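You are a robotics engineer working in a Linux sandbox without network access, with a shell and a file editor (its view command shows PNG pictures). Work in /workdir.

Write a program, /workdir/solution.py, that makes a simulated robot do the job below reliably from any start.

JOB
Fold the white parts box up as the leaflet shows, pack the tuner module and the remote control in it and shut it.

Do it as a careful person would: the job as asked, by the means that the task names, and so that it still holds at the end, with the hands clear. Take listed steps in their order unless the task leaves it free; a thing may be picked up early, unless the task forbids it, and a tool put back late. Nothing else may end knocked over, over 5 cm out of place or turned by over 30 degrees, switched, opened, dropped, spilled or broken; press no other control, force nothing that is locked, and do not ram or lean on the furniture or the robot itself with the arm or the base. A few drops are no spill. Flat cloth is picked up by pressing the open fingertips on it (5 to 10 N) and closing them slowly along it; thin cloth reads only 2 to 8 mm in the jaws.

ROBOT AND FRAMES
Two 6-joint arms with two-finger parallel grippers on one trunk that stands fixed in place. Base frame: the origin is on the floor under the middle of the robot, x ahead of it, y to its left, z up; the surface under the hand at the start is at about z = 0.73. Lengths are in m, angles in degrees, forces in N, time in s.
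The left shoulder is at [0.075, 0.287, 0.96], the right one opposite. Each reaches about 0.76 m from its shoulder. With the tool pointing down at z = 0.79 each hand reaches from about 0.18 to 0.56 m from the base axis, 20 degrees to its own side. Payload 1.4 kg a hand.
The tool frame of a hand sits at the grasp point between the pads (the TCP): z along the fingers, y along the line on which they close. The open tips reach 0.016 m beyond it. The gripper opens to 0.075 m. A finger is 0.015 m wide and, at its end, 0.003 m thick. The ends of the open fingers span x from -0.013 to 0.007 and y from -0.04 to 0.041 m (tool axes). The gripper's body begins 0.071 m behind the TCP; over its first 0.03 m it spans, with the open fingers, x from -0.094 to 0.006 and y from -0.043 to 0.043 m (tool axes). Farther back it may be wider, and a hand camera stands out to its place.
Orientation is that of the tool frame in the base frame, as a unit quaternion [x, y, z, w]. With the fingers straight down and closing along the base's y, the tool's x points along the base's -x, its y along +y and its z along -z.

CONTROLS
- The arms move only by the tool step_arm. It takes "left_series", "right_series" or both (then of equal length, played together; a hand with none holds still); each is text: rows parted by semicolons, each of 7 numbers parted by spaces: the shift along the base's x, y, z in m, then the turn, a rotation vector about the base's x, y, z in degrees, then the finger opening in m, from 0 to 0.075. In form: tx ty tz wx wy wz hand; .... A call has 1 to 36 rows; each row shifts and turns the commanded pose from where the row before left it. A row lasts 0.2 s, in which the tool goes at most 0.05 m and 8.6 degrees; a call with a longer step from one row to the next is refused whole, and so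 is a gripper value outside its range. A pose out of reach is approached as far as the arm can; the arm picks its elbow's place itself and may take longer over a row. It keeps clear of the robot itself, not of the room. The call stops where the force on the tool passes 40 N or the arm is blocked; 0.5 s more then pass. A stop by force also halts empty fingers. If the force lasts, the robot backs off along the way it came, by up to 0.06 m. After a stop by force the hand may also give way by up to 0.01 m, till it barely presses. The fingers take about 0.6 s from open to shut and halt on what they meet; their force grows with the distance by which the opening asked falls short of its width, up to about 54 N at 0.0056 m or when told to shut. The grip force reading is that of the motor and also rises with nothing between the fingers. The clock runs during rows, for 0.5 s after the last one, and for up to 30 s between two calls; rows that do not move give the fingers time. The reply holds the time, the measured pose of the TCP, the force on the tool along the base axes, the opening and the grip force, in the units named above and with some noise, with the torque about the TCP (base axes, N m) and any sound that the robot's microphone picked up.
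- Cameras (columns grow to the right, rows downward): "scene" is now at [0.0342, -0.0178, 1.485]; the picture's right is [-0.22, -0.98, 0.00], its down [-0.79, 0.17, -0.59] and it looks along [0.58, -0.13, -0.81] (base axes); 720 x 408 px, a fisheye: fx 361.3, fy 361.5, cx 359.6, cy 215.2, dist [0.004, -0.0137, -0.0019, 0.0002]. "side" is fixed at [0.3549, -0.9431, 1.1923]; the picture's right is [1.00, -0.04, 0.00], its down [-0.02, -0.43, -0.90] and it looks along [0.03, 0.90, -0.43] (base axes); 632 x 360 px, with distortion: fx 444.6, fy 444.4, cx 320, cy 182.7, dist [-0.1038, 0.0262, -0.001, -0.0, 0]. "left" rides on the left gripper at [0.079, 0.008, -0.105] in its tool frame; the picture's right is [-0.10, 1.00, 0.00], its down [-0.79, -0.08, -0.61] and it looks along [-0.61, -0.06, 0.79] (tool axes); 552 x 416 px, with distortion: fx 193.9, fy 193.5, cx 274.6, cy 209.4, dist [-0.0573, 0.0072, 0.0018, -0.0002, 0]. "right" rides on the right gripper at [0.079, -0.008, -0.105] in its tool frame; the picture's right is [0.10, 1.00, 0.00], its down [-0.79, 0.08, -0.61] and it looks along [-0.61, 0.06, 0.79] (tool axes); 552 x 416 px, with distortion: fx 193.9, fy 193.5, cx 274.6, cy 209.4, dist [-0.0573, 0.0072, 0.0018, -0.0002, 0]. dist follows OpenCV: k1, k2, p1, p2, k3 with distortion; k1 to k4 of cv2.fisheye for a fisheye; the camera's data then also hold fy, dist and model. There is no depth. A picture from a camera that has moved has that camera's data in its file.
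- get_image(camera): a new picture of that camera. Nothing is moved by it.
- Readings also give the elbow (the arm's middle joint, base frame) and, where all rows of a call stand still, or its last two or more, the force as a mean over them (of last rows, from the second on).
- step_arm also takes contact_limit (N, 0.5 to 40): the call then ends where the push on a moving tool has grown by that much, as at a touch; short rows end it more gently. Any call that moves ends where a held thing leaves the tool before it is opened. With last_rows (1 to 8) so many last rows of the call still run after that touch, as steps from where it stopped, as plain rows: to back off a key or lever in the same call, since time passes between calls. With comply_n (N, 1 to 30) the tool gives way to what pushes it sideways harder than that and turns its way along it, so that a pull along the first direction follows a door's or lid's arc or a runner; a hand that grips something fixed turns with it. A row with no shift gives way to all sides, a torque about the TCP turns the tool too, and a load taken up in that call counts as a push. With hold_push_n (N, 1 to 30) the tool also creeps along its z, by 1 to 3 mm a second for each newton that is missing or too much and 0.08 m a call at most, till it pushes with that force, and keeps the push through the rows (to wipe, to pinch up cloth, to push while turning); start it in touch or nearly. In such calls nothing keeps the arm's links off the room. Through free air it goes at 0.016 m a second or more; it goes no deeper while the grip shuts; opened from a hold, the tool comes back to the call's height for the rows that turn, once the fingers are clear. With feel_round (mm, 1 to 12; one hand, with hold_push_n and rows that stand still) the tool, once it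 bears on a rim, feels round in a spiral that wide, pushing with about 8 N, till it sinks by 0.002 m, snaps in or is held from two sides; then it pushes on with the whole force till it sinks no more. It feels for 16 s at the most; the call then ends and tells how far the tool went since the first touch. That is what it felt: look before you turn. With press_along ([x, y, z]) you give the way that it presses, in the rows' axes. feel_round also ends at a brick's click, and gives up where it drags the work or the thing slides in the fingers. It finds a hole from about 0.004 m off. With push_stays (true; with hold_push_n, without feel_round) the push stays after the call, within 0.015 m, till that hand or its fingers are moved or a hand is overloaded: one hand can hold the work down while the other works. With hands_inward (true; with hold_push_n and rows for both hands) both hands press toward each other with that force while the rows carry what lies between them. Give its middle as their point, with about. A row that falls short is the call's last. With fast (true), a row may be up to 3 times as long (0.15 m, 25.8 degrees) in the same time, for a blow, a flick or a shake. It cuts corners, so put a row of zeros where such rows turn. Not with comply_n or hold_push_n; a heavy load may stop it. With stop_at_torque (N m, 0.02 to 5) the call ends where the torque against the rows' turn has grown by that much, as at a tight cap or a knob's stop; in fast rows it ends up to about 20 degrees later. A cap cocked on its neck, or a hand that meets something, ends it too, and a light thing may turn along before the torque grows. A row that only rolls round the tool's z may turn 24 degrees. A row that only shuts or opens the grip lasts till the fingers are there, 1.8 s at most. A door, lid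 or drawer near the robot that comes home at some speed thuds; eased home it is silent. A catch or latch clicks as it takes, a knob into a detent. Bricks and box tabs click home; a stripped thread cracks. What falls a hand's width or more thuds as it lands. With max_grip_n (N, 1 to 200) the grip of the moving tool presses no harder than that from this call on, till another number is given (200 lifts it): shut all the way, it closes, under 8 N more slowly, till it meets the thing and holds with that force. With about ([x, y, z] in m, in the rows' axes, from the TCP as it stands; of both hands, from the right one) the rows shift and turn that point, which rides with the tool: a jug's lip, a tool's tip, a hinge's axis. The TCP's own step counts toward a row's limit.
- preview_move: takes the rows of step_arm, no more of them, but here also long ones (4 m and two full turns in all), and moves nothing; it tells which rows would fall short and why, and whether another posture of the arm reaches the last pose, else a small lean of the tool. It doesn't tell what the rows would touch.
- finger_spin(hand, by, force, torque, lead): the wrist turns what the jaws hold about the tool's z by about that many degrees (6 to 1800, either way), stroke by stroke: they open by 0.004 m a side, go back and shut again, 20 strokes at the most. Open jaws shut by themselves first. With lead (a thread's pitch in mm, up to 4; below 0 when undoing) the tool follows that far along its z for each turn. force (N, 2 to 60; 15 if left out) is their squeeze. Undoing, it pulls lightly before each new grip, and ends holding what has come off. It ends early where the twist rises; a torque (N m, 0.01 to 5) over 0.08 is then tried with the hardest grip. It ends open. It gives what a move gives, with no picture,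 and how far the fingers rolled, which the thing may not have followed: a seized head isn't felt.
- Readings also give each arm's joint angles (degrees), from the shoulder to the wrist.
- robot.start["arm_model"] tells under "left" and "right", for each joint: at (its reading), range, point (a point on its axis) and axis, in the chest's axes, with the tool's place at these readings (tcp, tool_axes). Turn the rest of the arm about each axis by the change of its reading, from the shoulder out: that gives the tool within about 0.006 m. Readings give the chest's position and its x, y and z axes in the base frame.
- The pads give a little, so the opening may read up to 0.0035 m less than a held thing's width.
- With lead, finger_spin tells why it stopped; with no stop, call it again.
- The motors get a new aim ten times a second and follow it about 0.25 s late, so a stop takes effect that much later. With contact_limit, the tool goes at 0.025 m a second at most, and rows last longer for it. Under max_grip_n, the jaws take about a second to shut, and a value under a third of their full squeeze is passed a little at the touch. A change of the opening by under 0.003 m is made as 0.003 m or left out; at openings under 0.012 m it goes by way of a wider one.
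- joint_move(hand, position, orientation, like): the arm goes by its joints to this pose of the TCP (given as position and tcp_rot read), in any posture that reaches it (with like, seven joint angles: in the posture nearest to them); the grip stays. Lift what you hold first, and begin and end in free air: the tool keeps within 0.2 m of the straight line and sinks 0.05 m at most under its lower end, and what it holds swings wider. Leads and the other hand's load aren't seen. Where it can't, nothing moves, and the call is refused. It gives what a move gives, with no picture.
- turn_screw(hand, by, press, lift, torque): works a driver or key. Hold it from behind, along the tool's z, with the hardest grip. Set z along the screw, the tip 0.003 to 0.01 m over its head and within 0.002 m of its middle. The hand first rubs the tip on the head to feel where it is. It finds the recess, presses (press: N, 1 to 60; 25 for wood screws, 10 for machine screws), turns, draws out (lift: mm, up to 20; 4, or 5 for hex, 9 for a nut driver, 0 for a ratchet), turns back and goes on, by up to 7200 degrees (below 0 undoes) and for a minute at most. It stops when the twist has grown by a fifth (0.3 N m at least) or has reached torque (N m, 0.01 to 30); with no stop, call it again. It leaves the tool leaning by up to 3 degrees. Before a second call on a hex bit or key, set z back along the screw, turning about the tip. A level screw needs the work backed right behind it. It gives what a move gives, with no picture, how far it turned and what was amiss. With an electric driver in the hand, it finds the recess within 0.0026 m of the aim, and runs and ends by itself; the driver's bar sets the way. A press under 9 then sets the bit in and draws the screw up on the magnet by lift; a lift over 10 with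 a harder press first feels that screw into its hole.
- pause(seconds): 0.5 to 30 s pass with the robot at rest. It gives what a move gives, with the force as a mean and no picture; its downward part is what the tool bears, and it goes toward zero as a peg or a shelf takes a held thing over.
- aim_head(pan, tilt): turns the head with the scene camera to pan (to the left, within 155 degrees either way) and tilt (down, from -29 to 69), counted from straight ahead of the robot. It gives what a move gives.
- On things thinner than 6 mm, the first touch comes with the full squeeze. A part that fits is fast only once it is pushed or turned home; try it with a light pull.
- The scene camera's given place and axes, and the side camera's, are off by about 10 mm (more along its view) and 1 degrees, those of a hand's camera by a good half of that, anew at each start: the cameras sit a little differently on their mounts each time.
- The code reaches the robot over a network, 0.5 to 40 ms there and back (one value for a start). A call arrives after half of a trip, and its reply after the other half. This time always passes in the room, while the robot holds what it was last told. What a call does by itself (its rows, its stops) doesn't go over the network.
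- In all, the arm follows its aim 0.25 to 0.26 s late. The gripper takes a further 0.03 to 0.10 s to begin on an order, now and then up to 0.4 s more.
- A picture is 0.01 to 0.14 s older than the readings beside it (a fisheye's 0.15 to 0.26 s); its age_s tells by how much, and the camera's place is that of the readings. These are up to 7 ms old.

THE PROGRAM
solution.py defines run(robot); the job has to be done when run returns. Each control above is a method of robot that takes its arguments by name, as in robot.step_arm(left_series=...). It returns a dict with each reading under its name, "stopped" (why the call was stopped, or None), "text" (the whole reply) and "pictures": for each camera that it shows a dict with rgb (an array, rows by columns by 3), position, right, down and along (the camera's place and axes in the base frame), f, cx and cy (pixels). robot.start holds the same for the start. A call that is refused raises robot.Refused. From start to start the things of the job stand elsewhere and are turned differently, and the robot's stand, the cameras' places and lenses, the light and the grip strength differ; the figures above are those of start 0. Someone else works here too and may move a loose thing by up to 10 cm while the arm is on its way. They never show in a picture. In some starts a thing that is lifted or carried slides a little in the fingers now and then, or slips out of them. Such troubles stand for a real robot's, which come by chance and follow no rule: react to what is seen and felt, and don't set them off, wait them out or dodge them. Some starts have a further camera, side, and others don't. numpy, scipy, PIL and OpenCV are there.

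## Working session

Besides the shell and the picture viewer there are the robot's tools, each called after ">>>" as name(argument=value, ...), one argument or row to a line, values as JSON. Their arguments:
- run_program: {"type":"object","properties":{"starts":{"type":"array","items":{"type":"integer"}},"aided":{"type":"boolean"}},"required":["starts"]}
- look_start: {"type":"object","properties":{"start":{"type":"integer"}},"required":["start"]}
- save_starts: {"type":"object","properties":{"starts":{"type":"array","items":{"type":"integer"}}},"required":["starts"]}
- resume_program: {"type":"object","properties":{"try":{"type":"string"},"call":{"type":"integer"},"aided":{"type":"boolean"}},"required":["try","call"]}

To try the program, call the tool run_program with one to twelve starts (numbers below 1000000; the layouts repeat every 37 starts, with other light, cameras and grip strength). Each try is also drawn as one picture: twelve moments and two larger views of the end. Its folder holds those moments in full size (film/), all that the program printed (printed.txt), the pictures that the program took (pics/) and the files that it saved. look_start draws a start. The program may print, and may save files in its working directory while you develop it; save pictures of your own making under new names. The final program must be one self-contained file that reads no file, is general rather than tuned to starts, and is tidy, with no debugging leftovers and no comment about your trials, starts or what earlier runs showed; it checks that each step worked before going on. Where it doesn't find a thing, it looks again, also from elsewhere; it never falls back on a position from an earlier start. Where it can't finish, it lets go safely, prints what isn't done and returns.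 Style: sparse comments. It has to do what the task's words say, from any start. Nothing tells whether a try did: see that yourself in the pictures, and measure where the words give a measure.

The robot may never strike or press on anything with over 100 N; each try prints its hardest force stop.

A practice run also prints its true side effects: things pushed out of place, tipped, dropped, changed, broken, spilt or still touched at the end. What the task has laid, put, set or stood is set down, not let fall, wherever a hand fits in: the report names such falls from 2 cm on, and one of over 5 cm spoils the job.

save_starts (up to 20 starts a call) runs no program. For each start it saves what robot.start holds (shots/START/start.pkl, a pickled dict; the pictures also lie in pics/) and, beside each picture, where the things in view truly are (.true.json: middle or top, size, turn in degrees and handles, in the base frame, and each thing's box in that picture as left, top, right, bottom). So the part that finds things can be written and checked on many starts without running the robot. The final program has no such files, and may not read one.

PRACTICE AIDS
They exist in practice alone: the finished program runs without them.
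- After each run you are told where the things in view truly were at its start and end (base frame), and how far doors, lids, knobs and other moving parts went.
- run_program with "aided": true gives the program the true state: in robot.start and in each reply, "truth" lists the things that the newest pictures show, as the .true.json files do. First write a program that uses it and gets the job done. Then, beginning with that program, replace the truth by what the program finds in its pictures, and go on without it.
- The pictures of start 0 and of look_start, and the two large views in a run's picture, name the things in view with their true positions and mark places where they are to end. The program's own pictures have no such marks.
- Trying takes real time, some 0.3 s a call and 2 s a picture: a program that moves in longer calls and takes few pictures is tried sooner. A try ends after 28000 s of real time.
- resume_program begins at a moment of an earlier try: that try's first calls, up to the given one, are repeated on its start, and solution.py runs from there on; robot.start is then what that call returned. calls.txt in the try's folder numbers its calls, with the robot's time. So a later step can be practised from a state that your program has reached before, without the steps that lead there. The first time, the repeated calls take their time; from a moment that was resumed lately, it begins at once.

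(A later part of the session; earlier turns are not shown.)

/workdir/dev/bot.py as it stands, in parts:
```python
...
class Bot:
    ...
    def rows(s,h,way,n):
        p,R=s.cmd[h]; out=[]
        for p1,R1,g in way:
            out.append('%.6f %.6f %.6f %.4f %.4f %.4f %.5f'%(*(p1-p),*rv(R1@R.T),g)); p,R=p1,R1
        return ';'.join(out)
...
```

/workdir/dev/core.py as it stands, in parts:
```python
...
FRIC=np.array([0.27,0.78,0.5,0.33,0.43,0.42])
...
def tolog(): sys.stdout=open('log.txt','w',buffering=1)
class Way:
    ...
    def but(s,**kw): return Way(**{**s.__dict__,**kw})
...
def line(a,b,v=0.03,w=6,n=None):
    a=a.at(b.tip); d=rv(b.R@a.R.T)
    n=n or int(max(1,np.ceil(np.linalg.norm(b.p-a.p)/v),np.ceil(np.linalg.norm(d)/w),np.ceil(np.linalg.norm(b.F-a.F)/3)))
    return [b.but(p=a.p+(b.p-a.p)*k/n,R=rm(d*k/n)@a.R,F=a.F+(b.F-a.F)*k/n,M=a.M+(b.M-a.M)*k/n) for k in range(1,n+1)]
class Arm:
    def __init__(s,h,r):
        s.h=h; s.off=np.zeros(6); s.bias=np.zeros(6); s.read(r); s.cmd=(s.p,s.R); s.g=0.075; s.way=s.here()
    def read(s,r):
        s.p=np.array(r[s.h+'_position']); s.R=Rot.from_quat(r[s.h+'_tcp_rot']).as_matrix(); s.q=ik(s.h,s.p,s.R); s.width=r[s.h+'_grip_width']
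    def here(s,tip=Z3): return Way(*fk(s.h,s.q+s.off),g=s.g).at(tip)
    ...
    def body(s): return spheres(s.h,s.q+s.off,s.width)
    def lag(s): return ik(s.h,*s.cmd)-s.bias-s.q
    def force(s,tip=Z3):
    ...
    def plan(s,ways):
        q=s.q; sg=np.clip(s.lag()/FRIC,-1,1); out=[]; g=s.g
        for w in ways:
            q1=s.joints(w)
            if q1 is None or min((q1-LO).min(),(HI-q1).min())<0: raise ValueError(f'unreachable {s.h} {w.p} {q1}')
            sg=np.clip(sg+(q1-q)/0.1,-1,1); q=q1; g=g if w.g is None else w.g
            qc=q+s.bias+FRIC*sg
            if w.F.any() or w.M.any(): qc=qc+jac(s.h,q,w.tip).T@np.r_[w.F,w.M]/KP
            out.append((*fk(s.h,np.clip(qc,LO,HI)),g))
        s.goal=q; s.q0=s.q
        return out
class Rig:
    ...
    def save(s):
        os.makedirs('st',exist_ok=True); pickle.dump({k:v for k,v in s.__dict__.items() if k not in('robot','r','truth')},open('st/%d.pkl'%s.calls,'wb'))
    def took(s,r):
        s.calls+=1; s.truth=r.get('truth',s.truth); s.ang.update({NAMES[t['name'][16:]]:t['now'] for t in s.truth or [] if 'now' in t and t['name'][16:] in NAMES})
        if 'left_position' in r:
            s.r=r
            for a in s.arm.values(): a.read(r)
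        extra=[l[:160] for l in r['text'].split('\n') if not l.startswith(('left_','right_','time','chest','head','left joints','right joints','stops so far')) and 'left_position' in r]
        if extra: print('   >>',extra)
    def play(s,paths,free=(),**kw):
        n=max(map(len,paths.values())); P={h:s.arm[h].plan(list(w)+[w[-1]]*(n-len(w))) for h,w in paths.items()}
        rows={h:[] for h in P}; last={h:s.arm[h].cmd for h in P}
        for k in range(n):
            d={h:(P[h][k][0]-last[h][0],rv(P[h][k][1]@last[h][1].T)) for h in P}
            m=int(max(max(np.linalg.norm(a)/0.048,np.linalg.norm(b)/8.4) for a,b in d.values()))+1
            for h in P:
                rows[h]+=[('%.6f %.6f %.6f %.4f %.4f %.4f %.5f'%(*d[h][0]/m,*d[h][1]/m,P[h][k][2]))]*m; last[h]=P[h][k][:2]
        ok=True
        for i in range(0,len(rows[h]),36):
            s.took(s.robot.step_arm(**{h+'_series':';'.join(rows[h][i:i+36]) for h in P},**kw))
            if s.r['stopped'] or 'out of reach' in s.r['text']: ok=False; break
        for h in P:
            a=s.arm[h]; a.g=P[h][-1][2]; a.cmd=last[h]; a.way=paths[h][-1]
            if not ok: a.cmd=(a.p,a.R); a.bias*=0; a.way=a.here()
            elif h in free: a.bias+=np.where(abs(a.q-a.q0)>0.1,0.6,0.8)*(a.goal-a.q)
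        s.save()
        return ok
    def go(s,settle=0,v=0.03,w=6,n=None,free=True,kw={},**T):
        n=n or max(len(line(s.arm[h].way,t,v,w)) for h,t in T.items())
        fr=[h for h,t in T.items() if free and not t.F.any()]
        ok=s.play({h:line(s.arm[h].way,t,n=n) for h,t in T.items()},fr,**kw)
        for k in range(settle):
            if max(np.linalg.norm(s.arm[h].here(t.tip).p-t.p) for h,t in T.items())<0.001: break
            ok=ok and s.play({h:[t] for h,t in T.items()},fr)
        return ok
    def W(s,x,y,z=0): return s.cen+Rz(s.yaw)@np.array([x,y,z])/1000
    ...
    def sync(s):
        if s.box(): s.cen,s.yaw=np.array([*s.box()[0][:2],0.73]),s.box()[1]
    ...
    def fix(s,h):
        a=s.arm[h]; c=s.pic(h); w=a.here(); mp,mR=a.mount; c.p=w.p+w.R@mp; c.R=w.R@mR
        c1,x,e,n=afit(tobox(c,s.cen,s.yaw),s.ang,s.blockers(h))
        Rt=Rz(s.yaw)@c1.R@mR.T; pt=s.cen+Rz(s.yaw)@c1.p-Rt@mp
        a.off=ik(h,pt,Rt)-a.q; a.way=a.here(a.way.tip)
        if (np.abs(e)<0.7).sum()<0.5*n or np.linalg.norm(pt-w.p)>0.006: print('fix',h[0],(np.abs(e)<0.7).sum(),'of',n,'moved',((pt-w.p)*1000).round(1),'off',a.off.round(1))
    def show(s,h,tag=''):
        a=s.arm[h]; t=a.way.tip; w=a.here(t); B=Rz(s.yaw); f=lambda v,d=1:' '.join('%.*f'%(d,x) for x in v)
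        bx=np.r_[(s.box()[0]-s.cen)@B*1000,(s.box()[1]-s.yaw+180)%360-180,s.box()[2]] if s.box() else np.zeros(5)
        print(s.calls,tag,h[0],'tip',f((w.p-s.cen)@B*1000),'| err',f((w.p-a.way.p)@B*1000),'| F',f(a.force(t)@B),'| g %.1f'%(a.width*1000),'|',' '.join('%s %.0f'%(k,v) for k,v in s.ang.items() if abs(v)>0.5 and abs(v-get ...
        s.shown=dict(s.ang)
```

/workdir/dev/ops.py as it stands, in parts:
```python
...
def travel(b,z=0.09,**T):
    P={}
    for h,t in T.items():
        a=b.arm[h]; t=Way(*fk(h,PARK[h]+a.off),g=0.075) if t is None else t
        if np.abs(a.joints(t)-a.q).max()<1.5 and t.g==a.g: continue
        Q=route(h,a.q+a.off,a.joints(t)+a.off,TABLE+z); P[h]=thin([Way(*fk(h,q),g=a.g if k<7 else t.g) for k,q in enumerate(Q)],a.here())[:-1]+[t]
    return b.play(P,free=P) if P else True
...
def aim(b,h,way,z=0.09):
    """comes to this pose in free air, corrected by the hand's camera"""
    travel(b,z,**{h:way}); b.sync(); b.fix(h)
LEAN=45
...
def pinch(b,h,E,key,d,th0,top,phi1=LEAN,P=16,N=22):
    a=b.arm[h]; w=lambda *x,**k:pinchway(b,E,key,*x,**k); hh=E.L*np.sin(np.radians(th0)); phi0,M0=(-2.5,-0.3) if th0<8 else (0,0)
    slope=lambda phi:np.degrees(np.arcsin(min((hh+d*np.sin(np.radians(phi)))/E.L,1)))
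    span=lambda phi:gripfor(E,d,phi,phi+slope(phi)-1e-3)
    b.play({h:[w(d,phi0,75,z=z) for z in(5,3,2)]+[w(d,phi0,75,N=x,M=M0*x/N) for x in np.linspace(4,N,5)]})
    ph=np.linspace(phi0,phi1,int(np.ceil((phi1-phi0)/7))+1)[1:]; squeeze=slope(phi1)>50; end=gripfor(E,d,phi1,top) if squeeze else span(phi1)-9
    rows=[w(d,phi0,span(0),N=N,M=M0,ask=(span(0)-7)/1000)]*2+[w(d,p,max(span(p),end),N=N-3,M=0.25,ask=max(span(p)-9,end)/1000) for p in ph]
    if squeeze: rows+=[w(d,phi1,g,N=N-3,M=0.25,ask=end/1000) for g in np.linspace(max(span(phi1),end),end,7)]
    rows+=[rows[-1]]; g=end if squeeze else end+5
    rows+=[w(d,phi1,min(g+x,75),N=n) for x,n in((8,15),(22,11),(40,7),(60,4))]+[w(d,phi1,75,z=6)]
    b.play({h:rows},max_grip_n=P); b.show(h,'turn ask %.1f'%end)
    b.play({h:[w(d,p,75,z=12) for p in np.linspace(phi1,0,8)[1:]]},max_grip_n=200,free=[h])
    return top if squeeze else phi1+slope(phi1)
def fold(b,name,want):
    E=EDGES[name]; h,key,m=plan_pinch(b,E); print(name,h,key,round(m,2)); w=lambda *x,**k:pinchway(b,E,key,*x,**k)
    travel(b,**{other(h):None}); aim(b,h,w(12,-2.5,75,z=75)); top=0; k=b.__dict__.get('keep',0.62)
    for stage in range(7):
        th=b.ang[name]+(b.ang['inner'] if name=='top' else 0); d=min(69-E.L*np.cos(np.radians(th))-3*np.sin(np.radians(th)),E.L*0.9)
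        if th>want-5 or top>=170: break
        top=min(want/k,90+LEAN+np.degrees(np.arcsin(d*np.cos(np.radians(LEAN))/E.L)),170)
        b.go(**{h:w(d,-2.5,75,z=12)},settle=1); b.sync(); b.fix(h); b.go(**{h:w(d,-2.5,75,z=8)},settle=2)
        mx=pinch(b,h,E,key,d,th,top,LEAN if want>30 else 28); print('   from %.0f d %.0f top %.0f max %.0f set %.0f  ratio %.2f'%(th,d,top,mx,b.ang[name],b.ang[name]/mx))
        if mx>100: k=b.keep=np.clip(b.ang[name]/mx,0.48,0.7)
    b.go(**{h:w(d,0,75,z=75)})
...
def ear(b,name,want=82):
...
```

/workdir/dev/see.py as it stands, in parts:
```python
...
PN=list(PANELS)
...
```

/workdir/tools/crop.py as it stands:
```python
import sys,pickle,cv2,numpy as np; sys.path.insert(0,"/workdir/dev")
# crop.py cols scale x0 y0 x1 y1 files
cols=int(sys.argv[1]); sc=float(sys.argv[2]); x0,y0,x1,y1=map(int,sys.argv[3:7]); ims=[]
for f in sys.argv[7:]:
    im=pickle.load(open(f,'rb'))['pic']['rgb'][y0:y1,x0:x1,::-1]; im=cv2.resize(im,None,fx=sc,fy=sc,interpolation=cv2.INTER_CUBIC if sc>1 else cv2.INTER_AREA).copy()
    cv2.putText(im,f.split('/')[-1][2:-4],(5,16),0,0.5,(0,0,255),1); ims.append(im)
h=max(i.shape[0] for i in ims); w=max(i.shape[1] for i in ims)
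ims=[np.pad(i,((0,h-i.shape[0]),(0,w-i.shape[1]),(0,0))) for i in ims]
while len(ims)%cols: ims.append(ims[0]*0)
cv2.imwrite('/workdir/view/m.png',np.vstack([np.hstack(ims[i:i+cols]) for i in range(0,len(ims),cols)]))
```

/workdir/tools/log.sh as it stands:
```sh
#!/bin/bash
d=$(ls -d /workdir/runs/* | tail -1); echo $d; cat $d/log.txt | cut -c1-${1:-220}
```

```bash
cd /workdir; tools/log.sh
```

```text
/workdir/runs/027_start7
start t 88.8 q [ 25.2  67.4  51.8  50.6  67.2 -51.1] cmd-q [-0.2 -0.2 -3.7  5.5 -2.3  2. ] bias [-0.3  0.6 -4.2  5.8 -2.4  1.6]
jm t 89.6 q [ 25.2  67.5  51.9  50.6  67.1 -51.1] cmd-q [-0.  -0.1 -0.1  0.   0.1 -0. ] bias [-0.  0. -0.  0. -0.  0.]
lean 0 t 90.3 q [ 25.5  62.3  56.9  48.4  68.6 -50.9] cmd-q [ 0.4 -1.  -0.   0.1  0.5  0.4] bias [-0.  0. -0.  0. -0.  0.]
lean 20 t 91.7 q [ 30.   46.2  88.7  16.4  80.6 -51.2] cmd-q [ 0.3 -1.1  0.7 -0.8  0.5 -0.4] bias [-0.  0. -0.  0. -0.  0.]
lean 45 t 93.2 q [ 36.5  40.4 114.7 -23.3  96.7 -56.6] cmd-q [ 0.4 -0.3  0.1 -0.   0.7 -0.3] bias [-0.  0. -0.  0. -0.  0.]
lean 20 t 94.7 q [ 30.   45.5  89.6  15.6  80.7 -51.4] cmd-q [-0.2  1.2 -1.2  0.6 -0.5  0.6] bias [-0.  0. -0.  0. -0.  0.]
lean 0 t 96.1 q [ 25.7  62.   56.5  48.9  68.7 -51.1] cmd-q [-0.3  0.9 -0.6  0.2 -0.6 -0.2] bias [-0.  0. -0.  0. -0.  0.]
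jm t 96.8 q [ 25.7  62.   56.2  49.1  68.8 -51.1] cmd-q [-0.3  0.8 -0.3  0.1 -0.6 -0.2] bias [-0.  0. -0.  0. -0.  0.]
low t 97.5 q [ 25.7  64.2  57.9  45.3  68.8 -50.7] cmd-q [-0.3  0.7  0.2 -0.1 -0.6  0.2] bias [-0.  0. -0.  0. -0.  0.]
68 turn ask 58.0 r tip -88.8 47.0 6.3 | err -3.3 2.0 0.3 | F 1.2 0.1 0.5 | g 74.6 | sideR 82 sideL 19 | box 
after t 105.4 q [ 25.7  63.8  57.1  46.4  68.8 -51.1] cmd-q [-0.3  0.6 -0.1 -0.  -0.6 -0.2] bias [-0.  -0.1  0.2 -0.2 -0.1  0.1]
jm t 106.1 q [ 25.7  63.9  56.9  46.6  68.7 -51.2] cmd-q [-0.3  0.6  0.  -0.1 -0.5 -0.2] bias [-0. -0.  0. -0. -0.  0.]
park t 111.5 q [ -7.8   4.2 109.3  66.6  90.1  -8.1] cmd-q [-0.5 -1.   0.9  0.1  0.3  0.5] bias [-0.1 -0.1  0.2 -0.2 -0.1  0. ]
jm t 112.3 q [ -7.9   4.2 109.3  66.6  90.1  -8. ] cmd-q [-0.4 -1.   0.9  0.1  0.3  0.4] bias [-0. -0.  0. -0. -0.  0.]
```

```bash
cd /workdir; python - <<'E'
s=open('dev/core.py').read()
s=s.replace(" s.bias=np.zeros(6);","").replace("ik(s.h,*s.cmd)-s.bias-s.q","ik(s.h,*s.cmd)-s.q").replace("qc=q+s.bias+FRIC*sg","qc=q+FRIC*sg").replace("        s.goal=q; s.q0=s.q\n","")
s=s.replace("np.clip(qc,LO,HI)","np.clip(qc,LO+0.5,HI-0.5)")
s=s.replace("def play(s,paths,free=(),**kw):","def play(s,paths,**kw):")
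s=s.replace("""a.cmd=(a.p,a.R); a.bias*=0; a.way=a.here()
            elif h in free: a.bias+=np.where(abs(a.q-a.q0)>0.1,0.6,0.8)*(a.goal-a.q)
""","""a.cmd=(a.p,a.R); a.way=a.here(a.way.tip)
""")
a=s.index("    def go(s"); c=s.index("    def W(s")
s=s[:a]+'''    def go(s,v=0.03,w=6,n=None,kw={},**T):
        n=n or max(len(line(s.arm[h].way,t,v,w)) for h,t in T.items())
        return s.play({h:line(s.arm[h].way,t,n=n) for h,t in T.items()},**kw)
    def rest(s,h):
        """ties the command to the pose that the arm has, as rows only add to it"""
        a=s.arm[h]; p,R=a.p,a.R
        s.took(s.robot.joint_move(hand=h,position=list(p),orientation=list(Rot.from_matrix(R).as_quat()),like=s.r[h+'_joint angles'])); a.cmd=(p,R); s.save()
'''+s[c:]
open('dev/core.py','w').write(s)
s=open('dev/ops.py').read()
s=s.replace(",free=P","").replace(",free=[h]","").replace(",settle=1","").replace(",settle=2","")
s=s.replace("travel(b,z,**{h:way}); b.sync(); b.fix(h)","travel(b,z,**{h:way}); b.rest(h); b.sync(); b.fix(h)")
s=s.replace("b.go(**{h:w(d,-2.5,75,z=12)}); b.sync(); b.fix(h); b.go(**{h:w(d,-2.5,75,z=8)})","b.go(**{h:w(d,-2.5,75,z=14)}); b.rest(h); b.sync(); b.fix(h); b.go(**{h:w(d,-2.5,75,z=8)}); b.show(h,'hover')")
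a=s.index("    if squeeze: rows+="); c=s.index("    return top if squeeze")
s=s[:a]+'''    if squeeze: rows+=[w(d,phi1,g,N=N-3,M=0.25,ask=max(g-7,end)/1000) for g in np.linspace(max(span(phi1),end),end,8)[1:]]
    rows+=[rows[-1]]; g=end if squeeze else end+5
    rows+=[w(d,phi1,min(g+x,75),N=n) for x,n in((8,15),(22,11),(40,7),(60,4))]+[w(d,phi1,75,z=6)]
    if not b.play({h:rows},max_grip_n=P):
        at=a.here(rows[0].tip*[1,a.width*1000/span(0),1]); b.play({h:[at.but(g=g/1000,tip=rows[0].tip*[1,g/span(0),1]) for g in np.linspace(a.width*1000+10,75,4)]})
    b.show(h,'turn ask %.1f'%end); b.go(**{h:w(d,0,75,z=14)},w=7,kw=dict(max_grip_n=200))
'''+s[c:]
open('dev/ops.py','w').write(s)
E
cat > solution.py <<'E'
import sys; sys.path.insert(0,'/workdir/dev')
from ops import *
def run(robot):
    tolog(); b=Rig(robot); b.ang={n:0 for n in PN}
    travel(b,left=None,right=None)
    fold(b,'sideR',82)
    fold(b,'sideL',82)
    for n in('fearR','fearL','bearR','bearL'): ear(b,n)
    fold(b,'top',15)
    travel(b,left=None,right=None); b.show('left','end')
E
```

```text
(no output)
```

>>> run_program(
  starts=[7],
  aided=true,
)

```text
start 7: the program crashed; ended at 199 s after 128 calls; force stops 0; side effects: parts box back is still touched; picture: runs/028_start7/film.png
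truly, at the start (base frame, m): white parts box middle [0.389, 0.016, 0.731], turned 176.0 degrees; tuner module middle [0.52, 0.301, 0.738], turned 4.0 degrees; white parts box inside top [0.389, 0.014, 0.733], turned 176.0 degrees; remote control middle [0.381, -0.438, 0.738], turned 114.0 degrees; white parts box right front ear middle [0.271, 0.122, 0.731], turned to -0.0 degrees (shut 90.0, open 0.0); white parts box front wall middle [0.396, 0.116, 0.731], turned to -0.0 degrees (shut 90.0, open 0.0); white parts box right side middle [0.263, 0.025, 0.731], turned to -0.0 degrees (shut 90.0, open 0.0); white parts box wall top middle [0.398, 0.149, 0.731], turned to -0.0 degrees (shut 90.0, open 0.0); white parts box inner wall middle [0.401, 0.181, 0.731], turned to -0.0 degrees (shut 90.0, open 0.0); white parts box right lid wing middle [0.261, -0.175, 0.731], turned to 0.0 degrees (shut 90.0, open 0.0); white parts box right back ear middle [0.257, -0.072, 0.731], turned to 0.0 degrees (shut 90.0, open 0.0); white parts box lid middle [0.375, -0.18, 0.731], turned to -0.0 degrees (shut 90.0, open 0.0); white parts box back wall middle [0.381, -0.085, 0.731], turned to -0.0 degrees (shut 90.0, open 0.0); white parts box lid flap middle [0.368, -0.27, 0.731], turned to -0.0 degrees (shut 90.0, open 0.0); white parts box left front ear middle [0.521, 0.104, 0.731], turned to -0.0 degrees (shut 90.0, open 0.0); white parts box left side middle [0.514, 0.007, 0.731], turned to 0.0 degrees (shut 90.0, open 0.0)
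truly, at the end (base frame, m): white parts box middle [0.431, -0.005, 0.731], turned 177.0 degrees; tuner module middle [0.52, 0.301, 0.738], turned 4.0 degrees; white parts box inside top [0.431, -0.006, 0.733], turned 177.0 degrees; remote control middle [0.381, -0.438, 0.738], turned 114.0 degrees; white parts box back wall middle [0.426, -0.105, 0.731], turned to 0.0 degrees (shut 90.0, open 0.0); white parts box lid middle [0.422, -0.201, 0.731], turned to 0.0 degrees (shut 90.0, open 0.0); white parts box right back ear middle [0.321, -0.097, 0.759], turned to -0.1 degrees (shut 90.0, open 0.0); white parts box left back ear middle [0.55, -0.108, 0.742], turned to 0.2 degrees (shut 90.0, open 0.0); white parts box right side middle [0.326, 0.001, 0.759], turned to 71.9 degrees (shut 90.0, open 0.0); white parts box left lid wing middle [0.535, -0.209, 0.732], turned to 0.2 degrees (shut 90.0, open 0.0); white parts box right lid wing middle [0.308, -0.198, 0.732], turned to 0.2 degrees (shut 90.0, open 0.0); white parts box left side middle [0.555, -0.011, 0.742], turned to 21.1 degrees (shut 90.0, open 0.0); white parts box lid flap middle [0.417, -0.291, 0.732], turned to 0.0 degrees (shut 90.0, open 0.0); white parts box right front ear middle [0.356, 0.079, 0.768], turned to 67.4 degrees (shut 90.0, open 0.0); white parts box front wall middle [0.436, 0.096, 0.732], turned to 0.2 degrees (shut 90.0, open 0.0); white parts box left front ear middle [0.56, 0.087, 0.742], turned to 0.2 degrees (shut 90.0, open 0.0)
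truly, parts that move: white parts box right front ear turns from 90 (shut) to 0 (open) degrees: -0 at the start, -0.8 to 129.9 on the way, 67.4 at the end; white parts box front wall turns from 90 (shut) to 0 (open) degrees: -0 at the start, -0 to 0.3 on the way, 0.2 at the end; white parts box right side turns from 90 (shut) to 0 (open) degrees: -0 at the start, -0 to 89.8 on the way, 71.9 at the end; white parts box wall top turns from 90 (shut) to 0 (open) degrees: -0 at the start, -0.1 to -0 on the way, -0.1 at the end; white parts box inner wall turns from 90 (shut) to 0 (open) degrees: -0 at the start, -0 to -0 on the way, -0 at the end; white parts box right lid wing turns from 90 (shut) to 0 (open) degrees: 0 at the start, 0 to 0.2 on the way, 0.2 at the end; white parts box right back ear turns from 90 (shut) to 0 (open) degrees: 0 at the start, -0.8 to 0.1 on the way, -0.1 at the end; white parts box lid turns from 90 (shut) to 0 (open) degrees: -0 at the start, -0.1 to 0.1 on the way, 0 at the end
Traceback (most recent call last):
  File "solution.py", line 8, in run
    for n in('fearR','fearL','bearR','bearL'): ear(b,n)
                                               ~~~^^^^^
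  File "/workdir/dev/ops.py", line 102, in ear
    out=58*np.cos(np.radians(b.ang[sn]))+10+35*np.tan(np.radians(max(10-key[2],0))); aim(b,h,w(0,z=85,out=out)); b.go(**{h:w(0,out=out)})
                                                                                     ~~~^^^^^^^^^^^^^^^^^^^^^^^
  File "/workdir/dev/ops.py", line 34, in aim
    travel(b,z,**{h:way}); b.rest(h); b.sync(); b.fix(h)
    ~~~~~~^^^^^^^^^^^^^^^
  File "/workdir/dev/ops.py", line 28, in travel
    if np.abs(a.joints(t)-a.q).max()<1.5 and t.g==a.g: continue
              ~~~~~~~~~~~^~~~
TypeError: unsupported operand type(s) for -: 'NoneType' and 'float'
```

```bash
cd /workdir; tools/log.sh
```

```text
/workdir/runs/028_start7
sideR right (0, 1, 25) 0.98
8 hover r tip 86.8 0.4 7.0 | err 1.1 0.4 -1.0 | F -0.4 -0.5 -2.4 | g 75.0 |  | box 
10 turn ask 57.8 r tip 91.7 3.5 4.4 | err 6.0 3.5 -1.6 | F 0.1 -0.0 0.2 | g 75.0 |  | box 
   from 0 d 11 top 132 max 53 set 0  ratio 0.01
15 hover r tip 86.4 1.4 6.4 | err 0.7 1.4 -1.6 | F -0.3 -0.5 -2.1 | g 75.0 |  | box 
17 turn ask 57.8 r tip 96.3 5.0 4.1 | err 10.6 5.0 -1.9 | F -0.8 0.0 0.7 | g 75.0 | sideR 20 | box 
   from 0 d 11 top 132 max 53 set 20  ratio 0.37
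22 hover r tip 84.5 -0.1 8.4 | err 1.2 -0.1 0.4 | F -0.9 -1.3 -4.5 | g 75.0 |  | box 
24 turn ask 52.4 r tip 93.6 3.2 5.8 | err 10.3 3.2 -0.2 | F -0.6 -0.0 -0.5 | g 75.0 | sideR 27 | box 
   from 20 d 13 top 132 max 75 set 27  ratio 0.37
29 hover r tip 80.3 1.3 7.4 | err -0.3 1.3 -0.6 | F -0.1 -0.3 -0.5 | g 75.0 |  | box 
31 turn ask 47.9 r tip 88.3 1.0 6.0 | err 7.7 1.0 -0.0 | F -0.0 -0.0 -1.3 | g 74.7 | sideR 37 | box 
   from 27 d 16 top 132 max 86 set 37  ratio 0.43
36 hover r tip 75.6 0.4 7.9 | err -0.2 0.4 -0.1 | F -0.8 -0.8 -3.2 | g 74.7 |  | box 
38 turn ask 18.9 r tip 82.8 0.7 7.2 | err 7.0 0.7 1.2 | F 0.4 0.1 -1.8 | g 75.0 | sideR 62 | box 
   from 37 d 21 top 132 max 132 set 62  ratio 0.47
43 hover r tip 57.6 -0.0 6.4 | err 0.4 -0.0 -1.6 | F -1.1 -0.3 -2.3 | g 75.0 |  | box 
45 turn ask 16.1 r tip 66.5 0.7 7.1 | err 9.3 0.7 1.1 | F -0.5 0.2 -0.5 | g 75.0 | sideR 71 fearR -1 bearR -1 | box 
   from 62 d 39 top 164 max 164 set 54  ratio 0.33
50 hover r tip 63.8 2.1 6.4 | err -0.4 2.1 -1.6 | F -0.5 -0.1 -0.2 | g 75.0 | sideR 54 | box 
52 turn ask 16.4 r tip 72.8 0.7 7.2 | err 8.7 0.7 1.2 | F -0.0 0.0 -1.7 | g 74.5 | sideR 74 | box 
   from 54 d 32 top 158 max 158 set 74  ratio 0.46
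sideL right (-45, -1, 25) 1.3
61 hover r tip -85.4 44.2 7.9 | err 0.3 -0.8 -0.1 | F 0.2 -0.1 -1.6 | g 74.6 |  | box 
63 turn ask 57.8 r tip -87.6 47.9 5.0 | err -1.9 2.9 -1.0 | F 0.6 -0.2 -0.2 | g 74.5 | sideL 14 | box 
   from 0 d 11 top 143 max 53 set 14  ratio 0.27
68 hover r tip -84.0 45.3 10.4 | err 0.7 0.3 2.4 | F -0.4 -0.1 -0.1 | g 74.6 |  | box 
70 turn ask 54.5 r tip -88.5 47.4 5.2 | err -3.8 2.4 -0.8 | F 1.9 0.4 0.8 | g 74.7 | sideL 23 | box 4 -1 1 0 0
   from 14 d 12 top 143 max 68 set 23  ratio 0.34
75 hover r tip -81.1 44.0 9.1 | err 1.1 -1.0 1.1 | F -0.0 -0.9 -1.3 | g 74.7 |  | box 
77 turn ask 50.5 r tip -84.8 47.5 5.9 | err -2.6 2.5 -0.1 | F 0.8 -0.1 0.0 | g 74.7 | sideL 34 | box 
   from 23 d 14 top 145 max 80 set 34  ratio 0.43
82 hover r tip -77.5 43.9 9.2 | err -0.2 -1.1 1.2 | F 0.4 -0.7 -2.0 | g 74.7 |  | box 
84 turn ask 13.4 r tip -78.6 47.3 5.0 | err -1.2 2.3 -1.0 | F 0.7 0.0 0.3 | g 73.1 | sideL 61 | box 
   from 34 d 19 top 148 max 148 set 61  ratio 0.41
89 hover r tip -57.4 45.9 8.2 | err 1.1 0.9 0.2 | F 0.2 -1.2 -1.7 | g 73.1 |  | box 
91 turn ask 16.3 r tip -61.7 45.1 6.2 | err -3.2 0.1 0.2 | F 0.3 -0.1 -1.3 | g 74.9 | sideL 69 fearL -1 bearL -1 | box 
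   from 61 d 38 top 162 max 162 set 23  ratio 0.14
96 hover r tip -81.4 42.2 12.1 | err 0.8 -2.8 4.1 | F -0.2 1.2 0.7 | g 74.9 | sideL 10 | box -12 5 1 1 0
98 turn ask 50.6 r tip -82.6 43.8 5.9 | err -0.4 -1.2 -0.1 | F 0.6 0.5 0.5 | g 74.5 | sideL 23 | box -15 5 1 1 0
   from 23 d 14 top 145 max 79 set 17  ratio 0.22
103 hover r tip -83.0 42.1 12.2 | err 0.9 -2.9 4.2 | F -0.3 0.4 -0.1 | g 74.5 | sideL 7 | box -11 3 1 1 0
105 turn ask 53.3 r tip -83.9 45.0 5.9 | err 0.0 0.0 -0.1 | F -0.1 -0.1 -0.4 | g 74.7 | sideL 21 | box -15 4 2 1 0
   from 17 d 13 top 144 max 72 set 17  ratio 0.24
fearR left (-1, 30, 0, 0) ((0, 50), np.int64(-50), 10, -90) 1
fix l 30 of 112 moved [-1.4  1.4 23.6] off [  3.9   4.4 -13.4  19.3   6.5   1.1]
117 45 l tip 62.5 -96.1 27.3 | err -6.9 2.9 3.3 | F -1.9 2.9 -3.5 | g 74.9 | sideR 90 fearR 40 | box 
118 120 l tip 65.9 -44.1 24.1 | err 5.0 4.5 0.1 | F -1.0 2.6 -3.3 | g 75.0 | sideR 70 fearR 110 | box 
119 top 171 l tip 88.0 -29.4 23.4 | err -1.8 -2.3 -0.6 | F 0.2 0.6 -0.2 | g 45.5 | sideR 68 fearR 130 | box 
121 up l tip 56.7 -83.2 86.8 | err -2.4 0.9 1.8 | F 2.3 -2.2 4.9 | g 74.6 | sideR 72 fearR 68 | box 
fearL left (1, 15, -14, 0) ((0, 100), np.int64(-90), 10, -90) 0.93
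```

```bash
cd /workdir; ls runs/028_start7/p_* | xargs -n1 basename | tr '\n' ' '; cd runs/028_start7; python ../../tools/crop.py 3 0.8 0 0 552 330 p_021_right.pkl p_035_right.pkl p_049_right.pkl p_058_right.pkl p_088_right.pkl p_109_right.pkl p_115_left.pkl p_120_left.pkl p_126_right.pkl
```

```text
p_004_right.pkl p_007_right.pkl p_014_right.pkl p_021_right.pkl p_028_right.pkl p_035_right.pkl p_042_right.pkl p_049_right.pkl p_057_right.pkl p_060_right.pkl p_067_right.pkl p_074_right.pkl p_081_right.pkl p_088_right.pkl p_095_right.pkl p_102_right.pkl p_110_right.pkl p_115_left.pkl p_120_left.pkl p_126_right.pkl Traceback (most recent call last):
  File "/workdir/runs/028_start7/../../tools/crop.py", line 5, in <module>
    im=pickle.load(open(f,'rb'))['pic']['rgb'][y0:y1,x0:x1,::-1]; im=cv2.resize(im,None,fx=sc,fy=sc,interpolation=cv2.INTER_CUBIC if sc>1 else cv2.INTER_AREA).copy()
                   ~~~~^^^^^^^^
FileNotFoundError: [Errno 2] No such file or directory: 'p_058_right.pkl'
```

```bash
cd /workdir/runs/028_start7; python ../../tools/crop.py 3 0.8 0 0 552 330 p_021_right.pkl p_035_right.pkl p_049_right.pkl p_057_right.pkl p_088_right.pkl p_110_right.pkl p_115_left.pkl p_120_left.pkl p_126_right.pkl
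```

```text
(no output)
```

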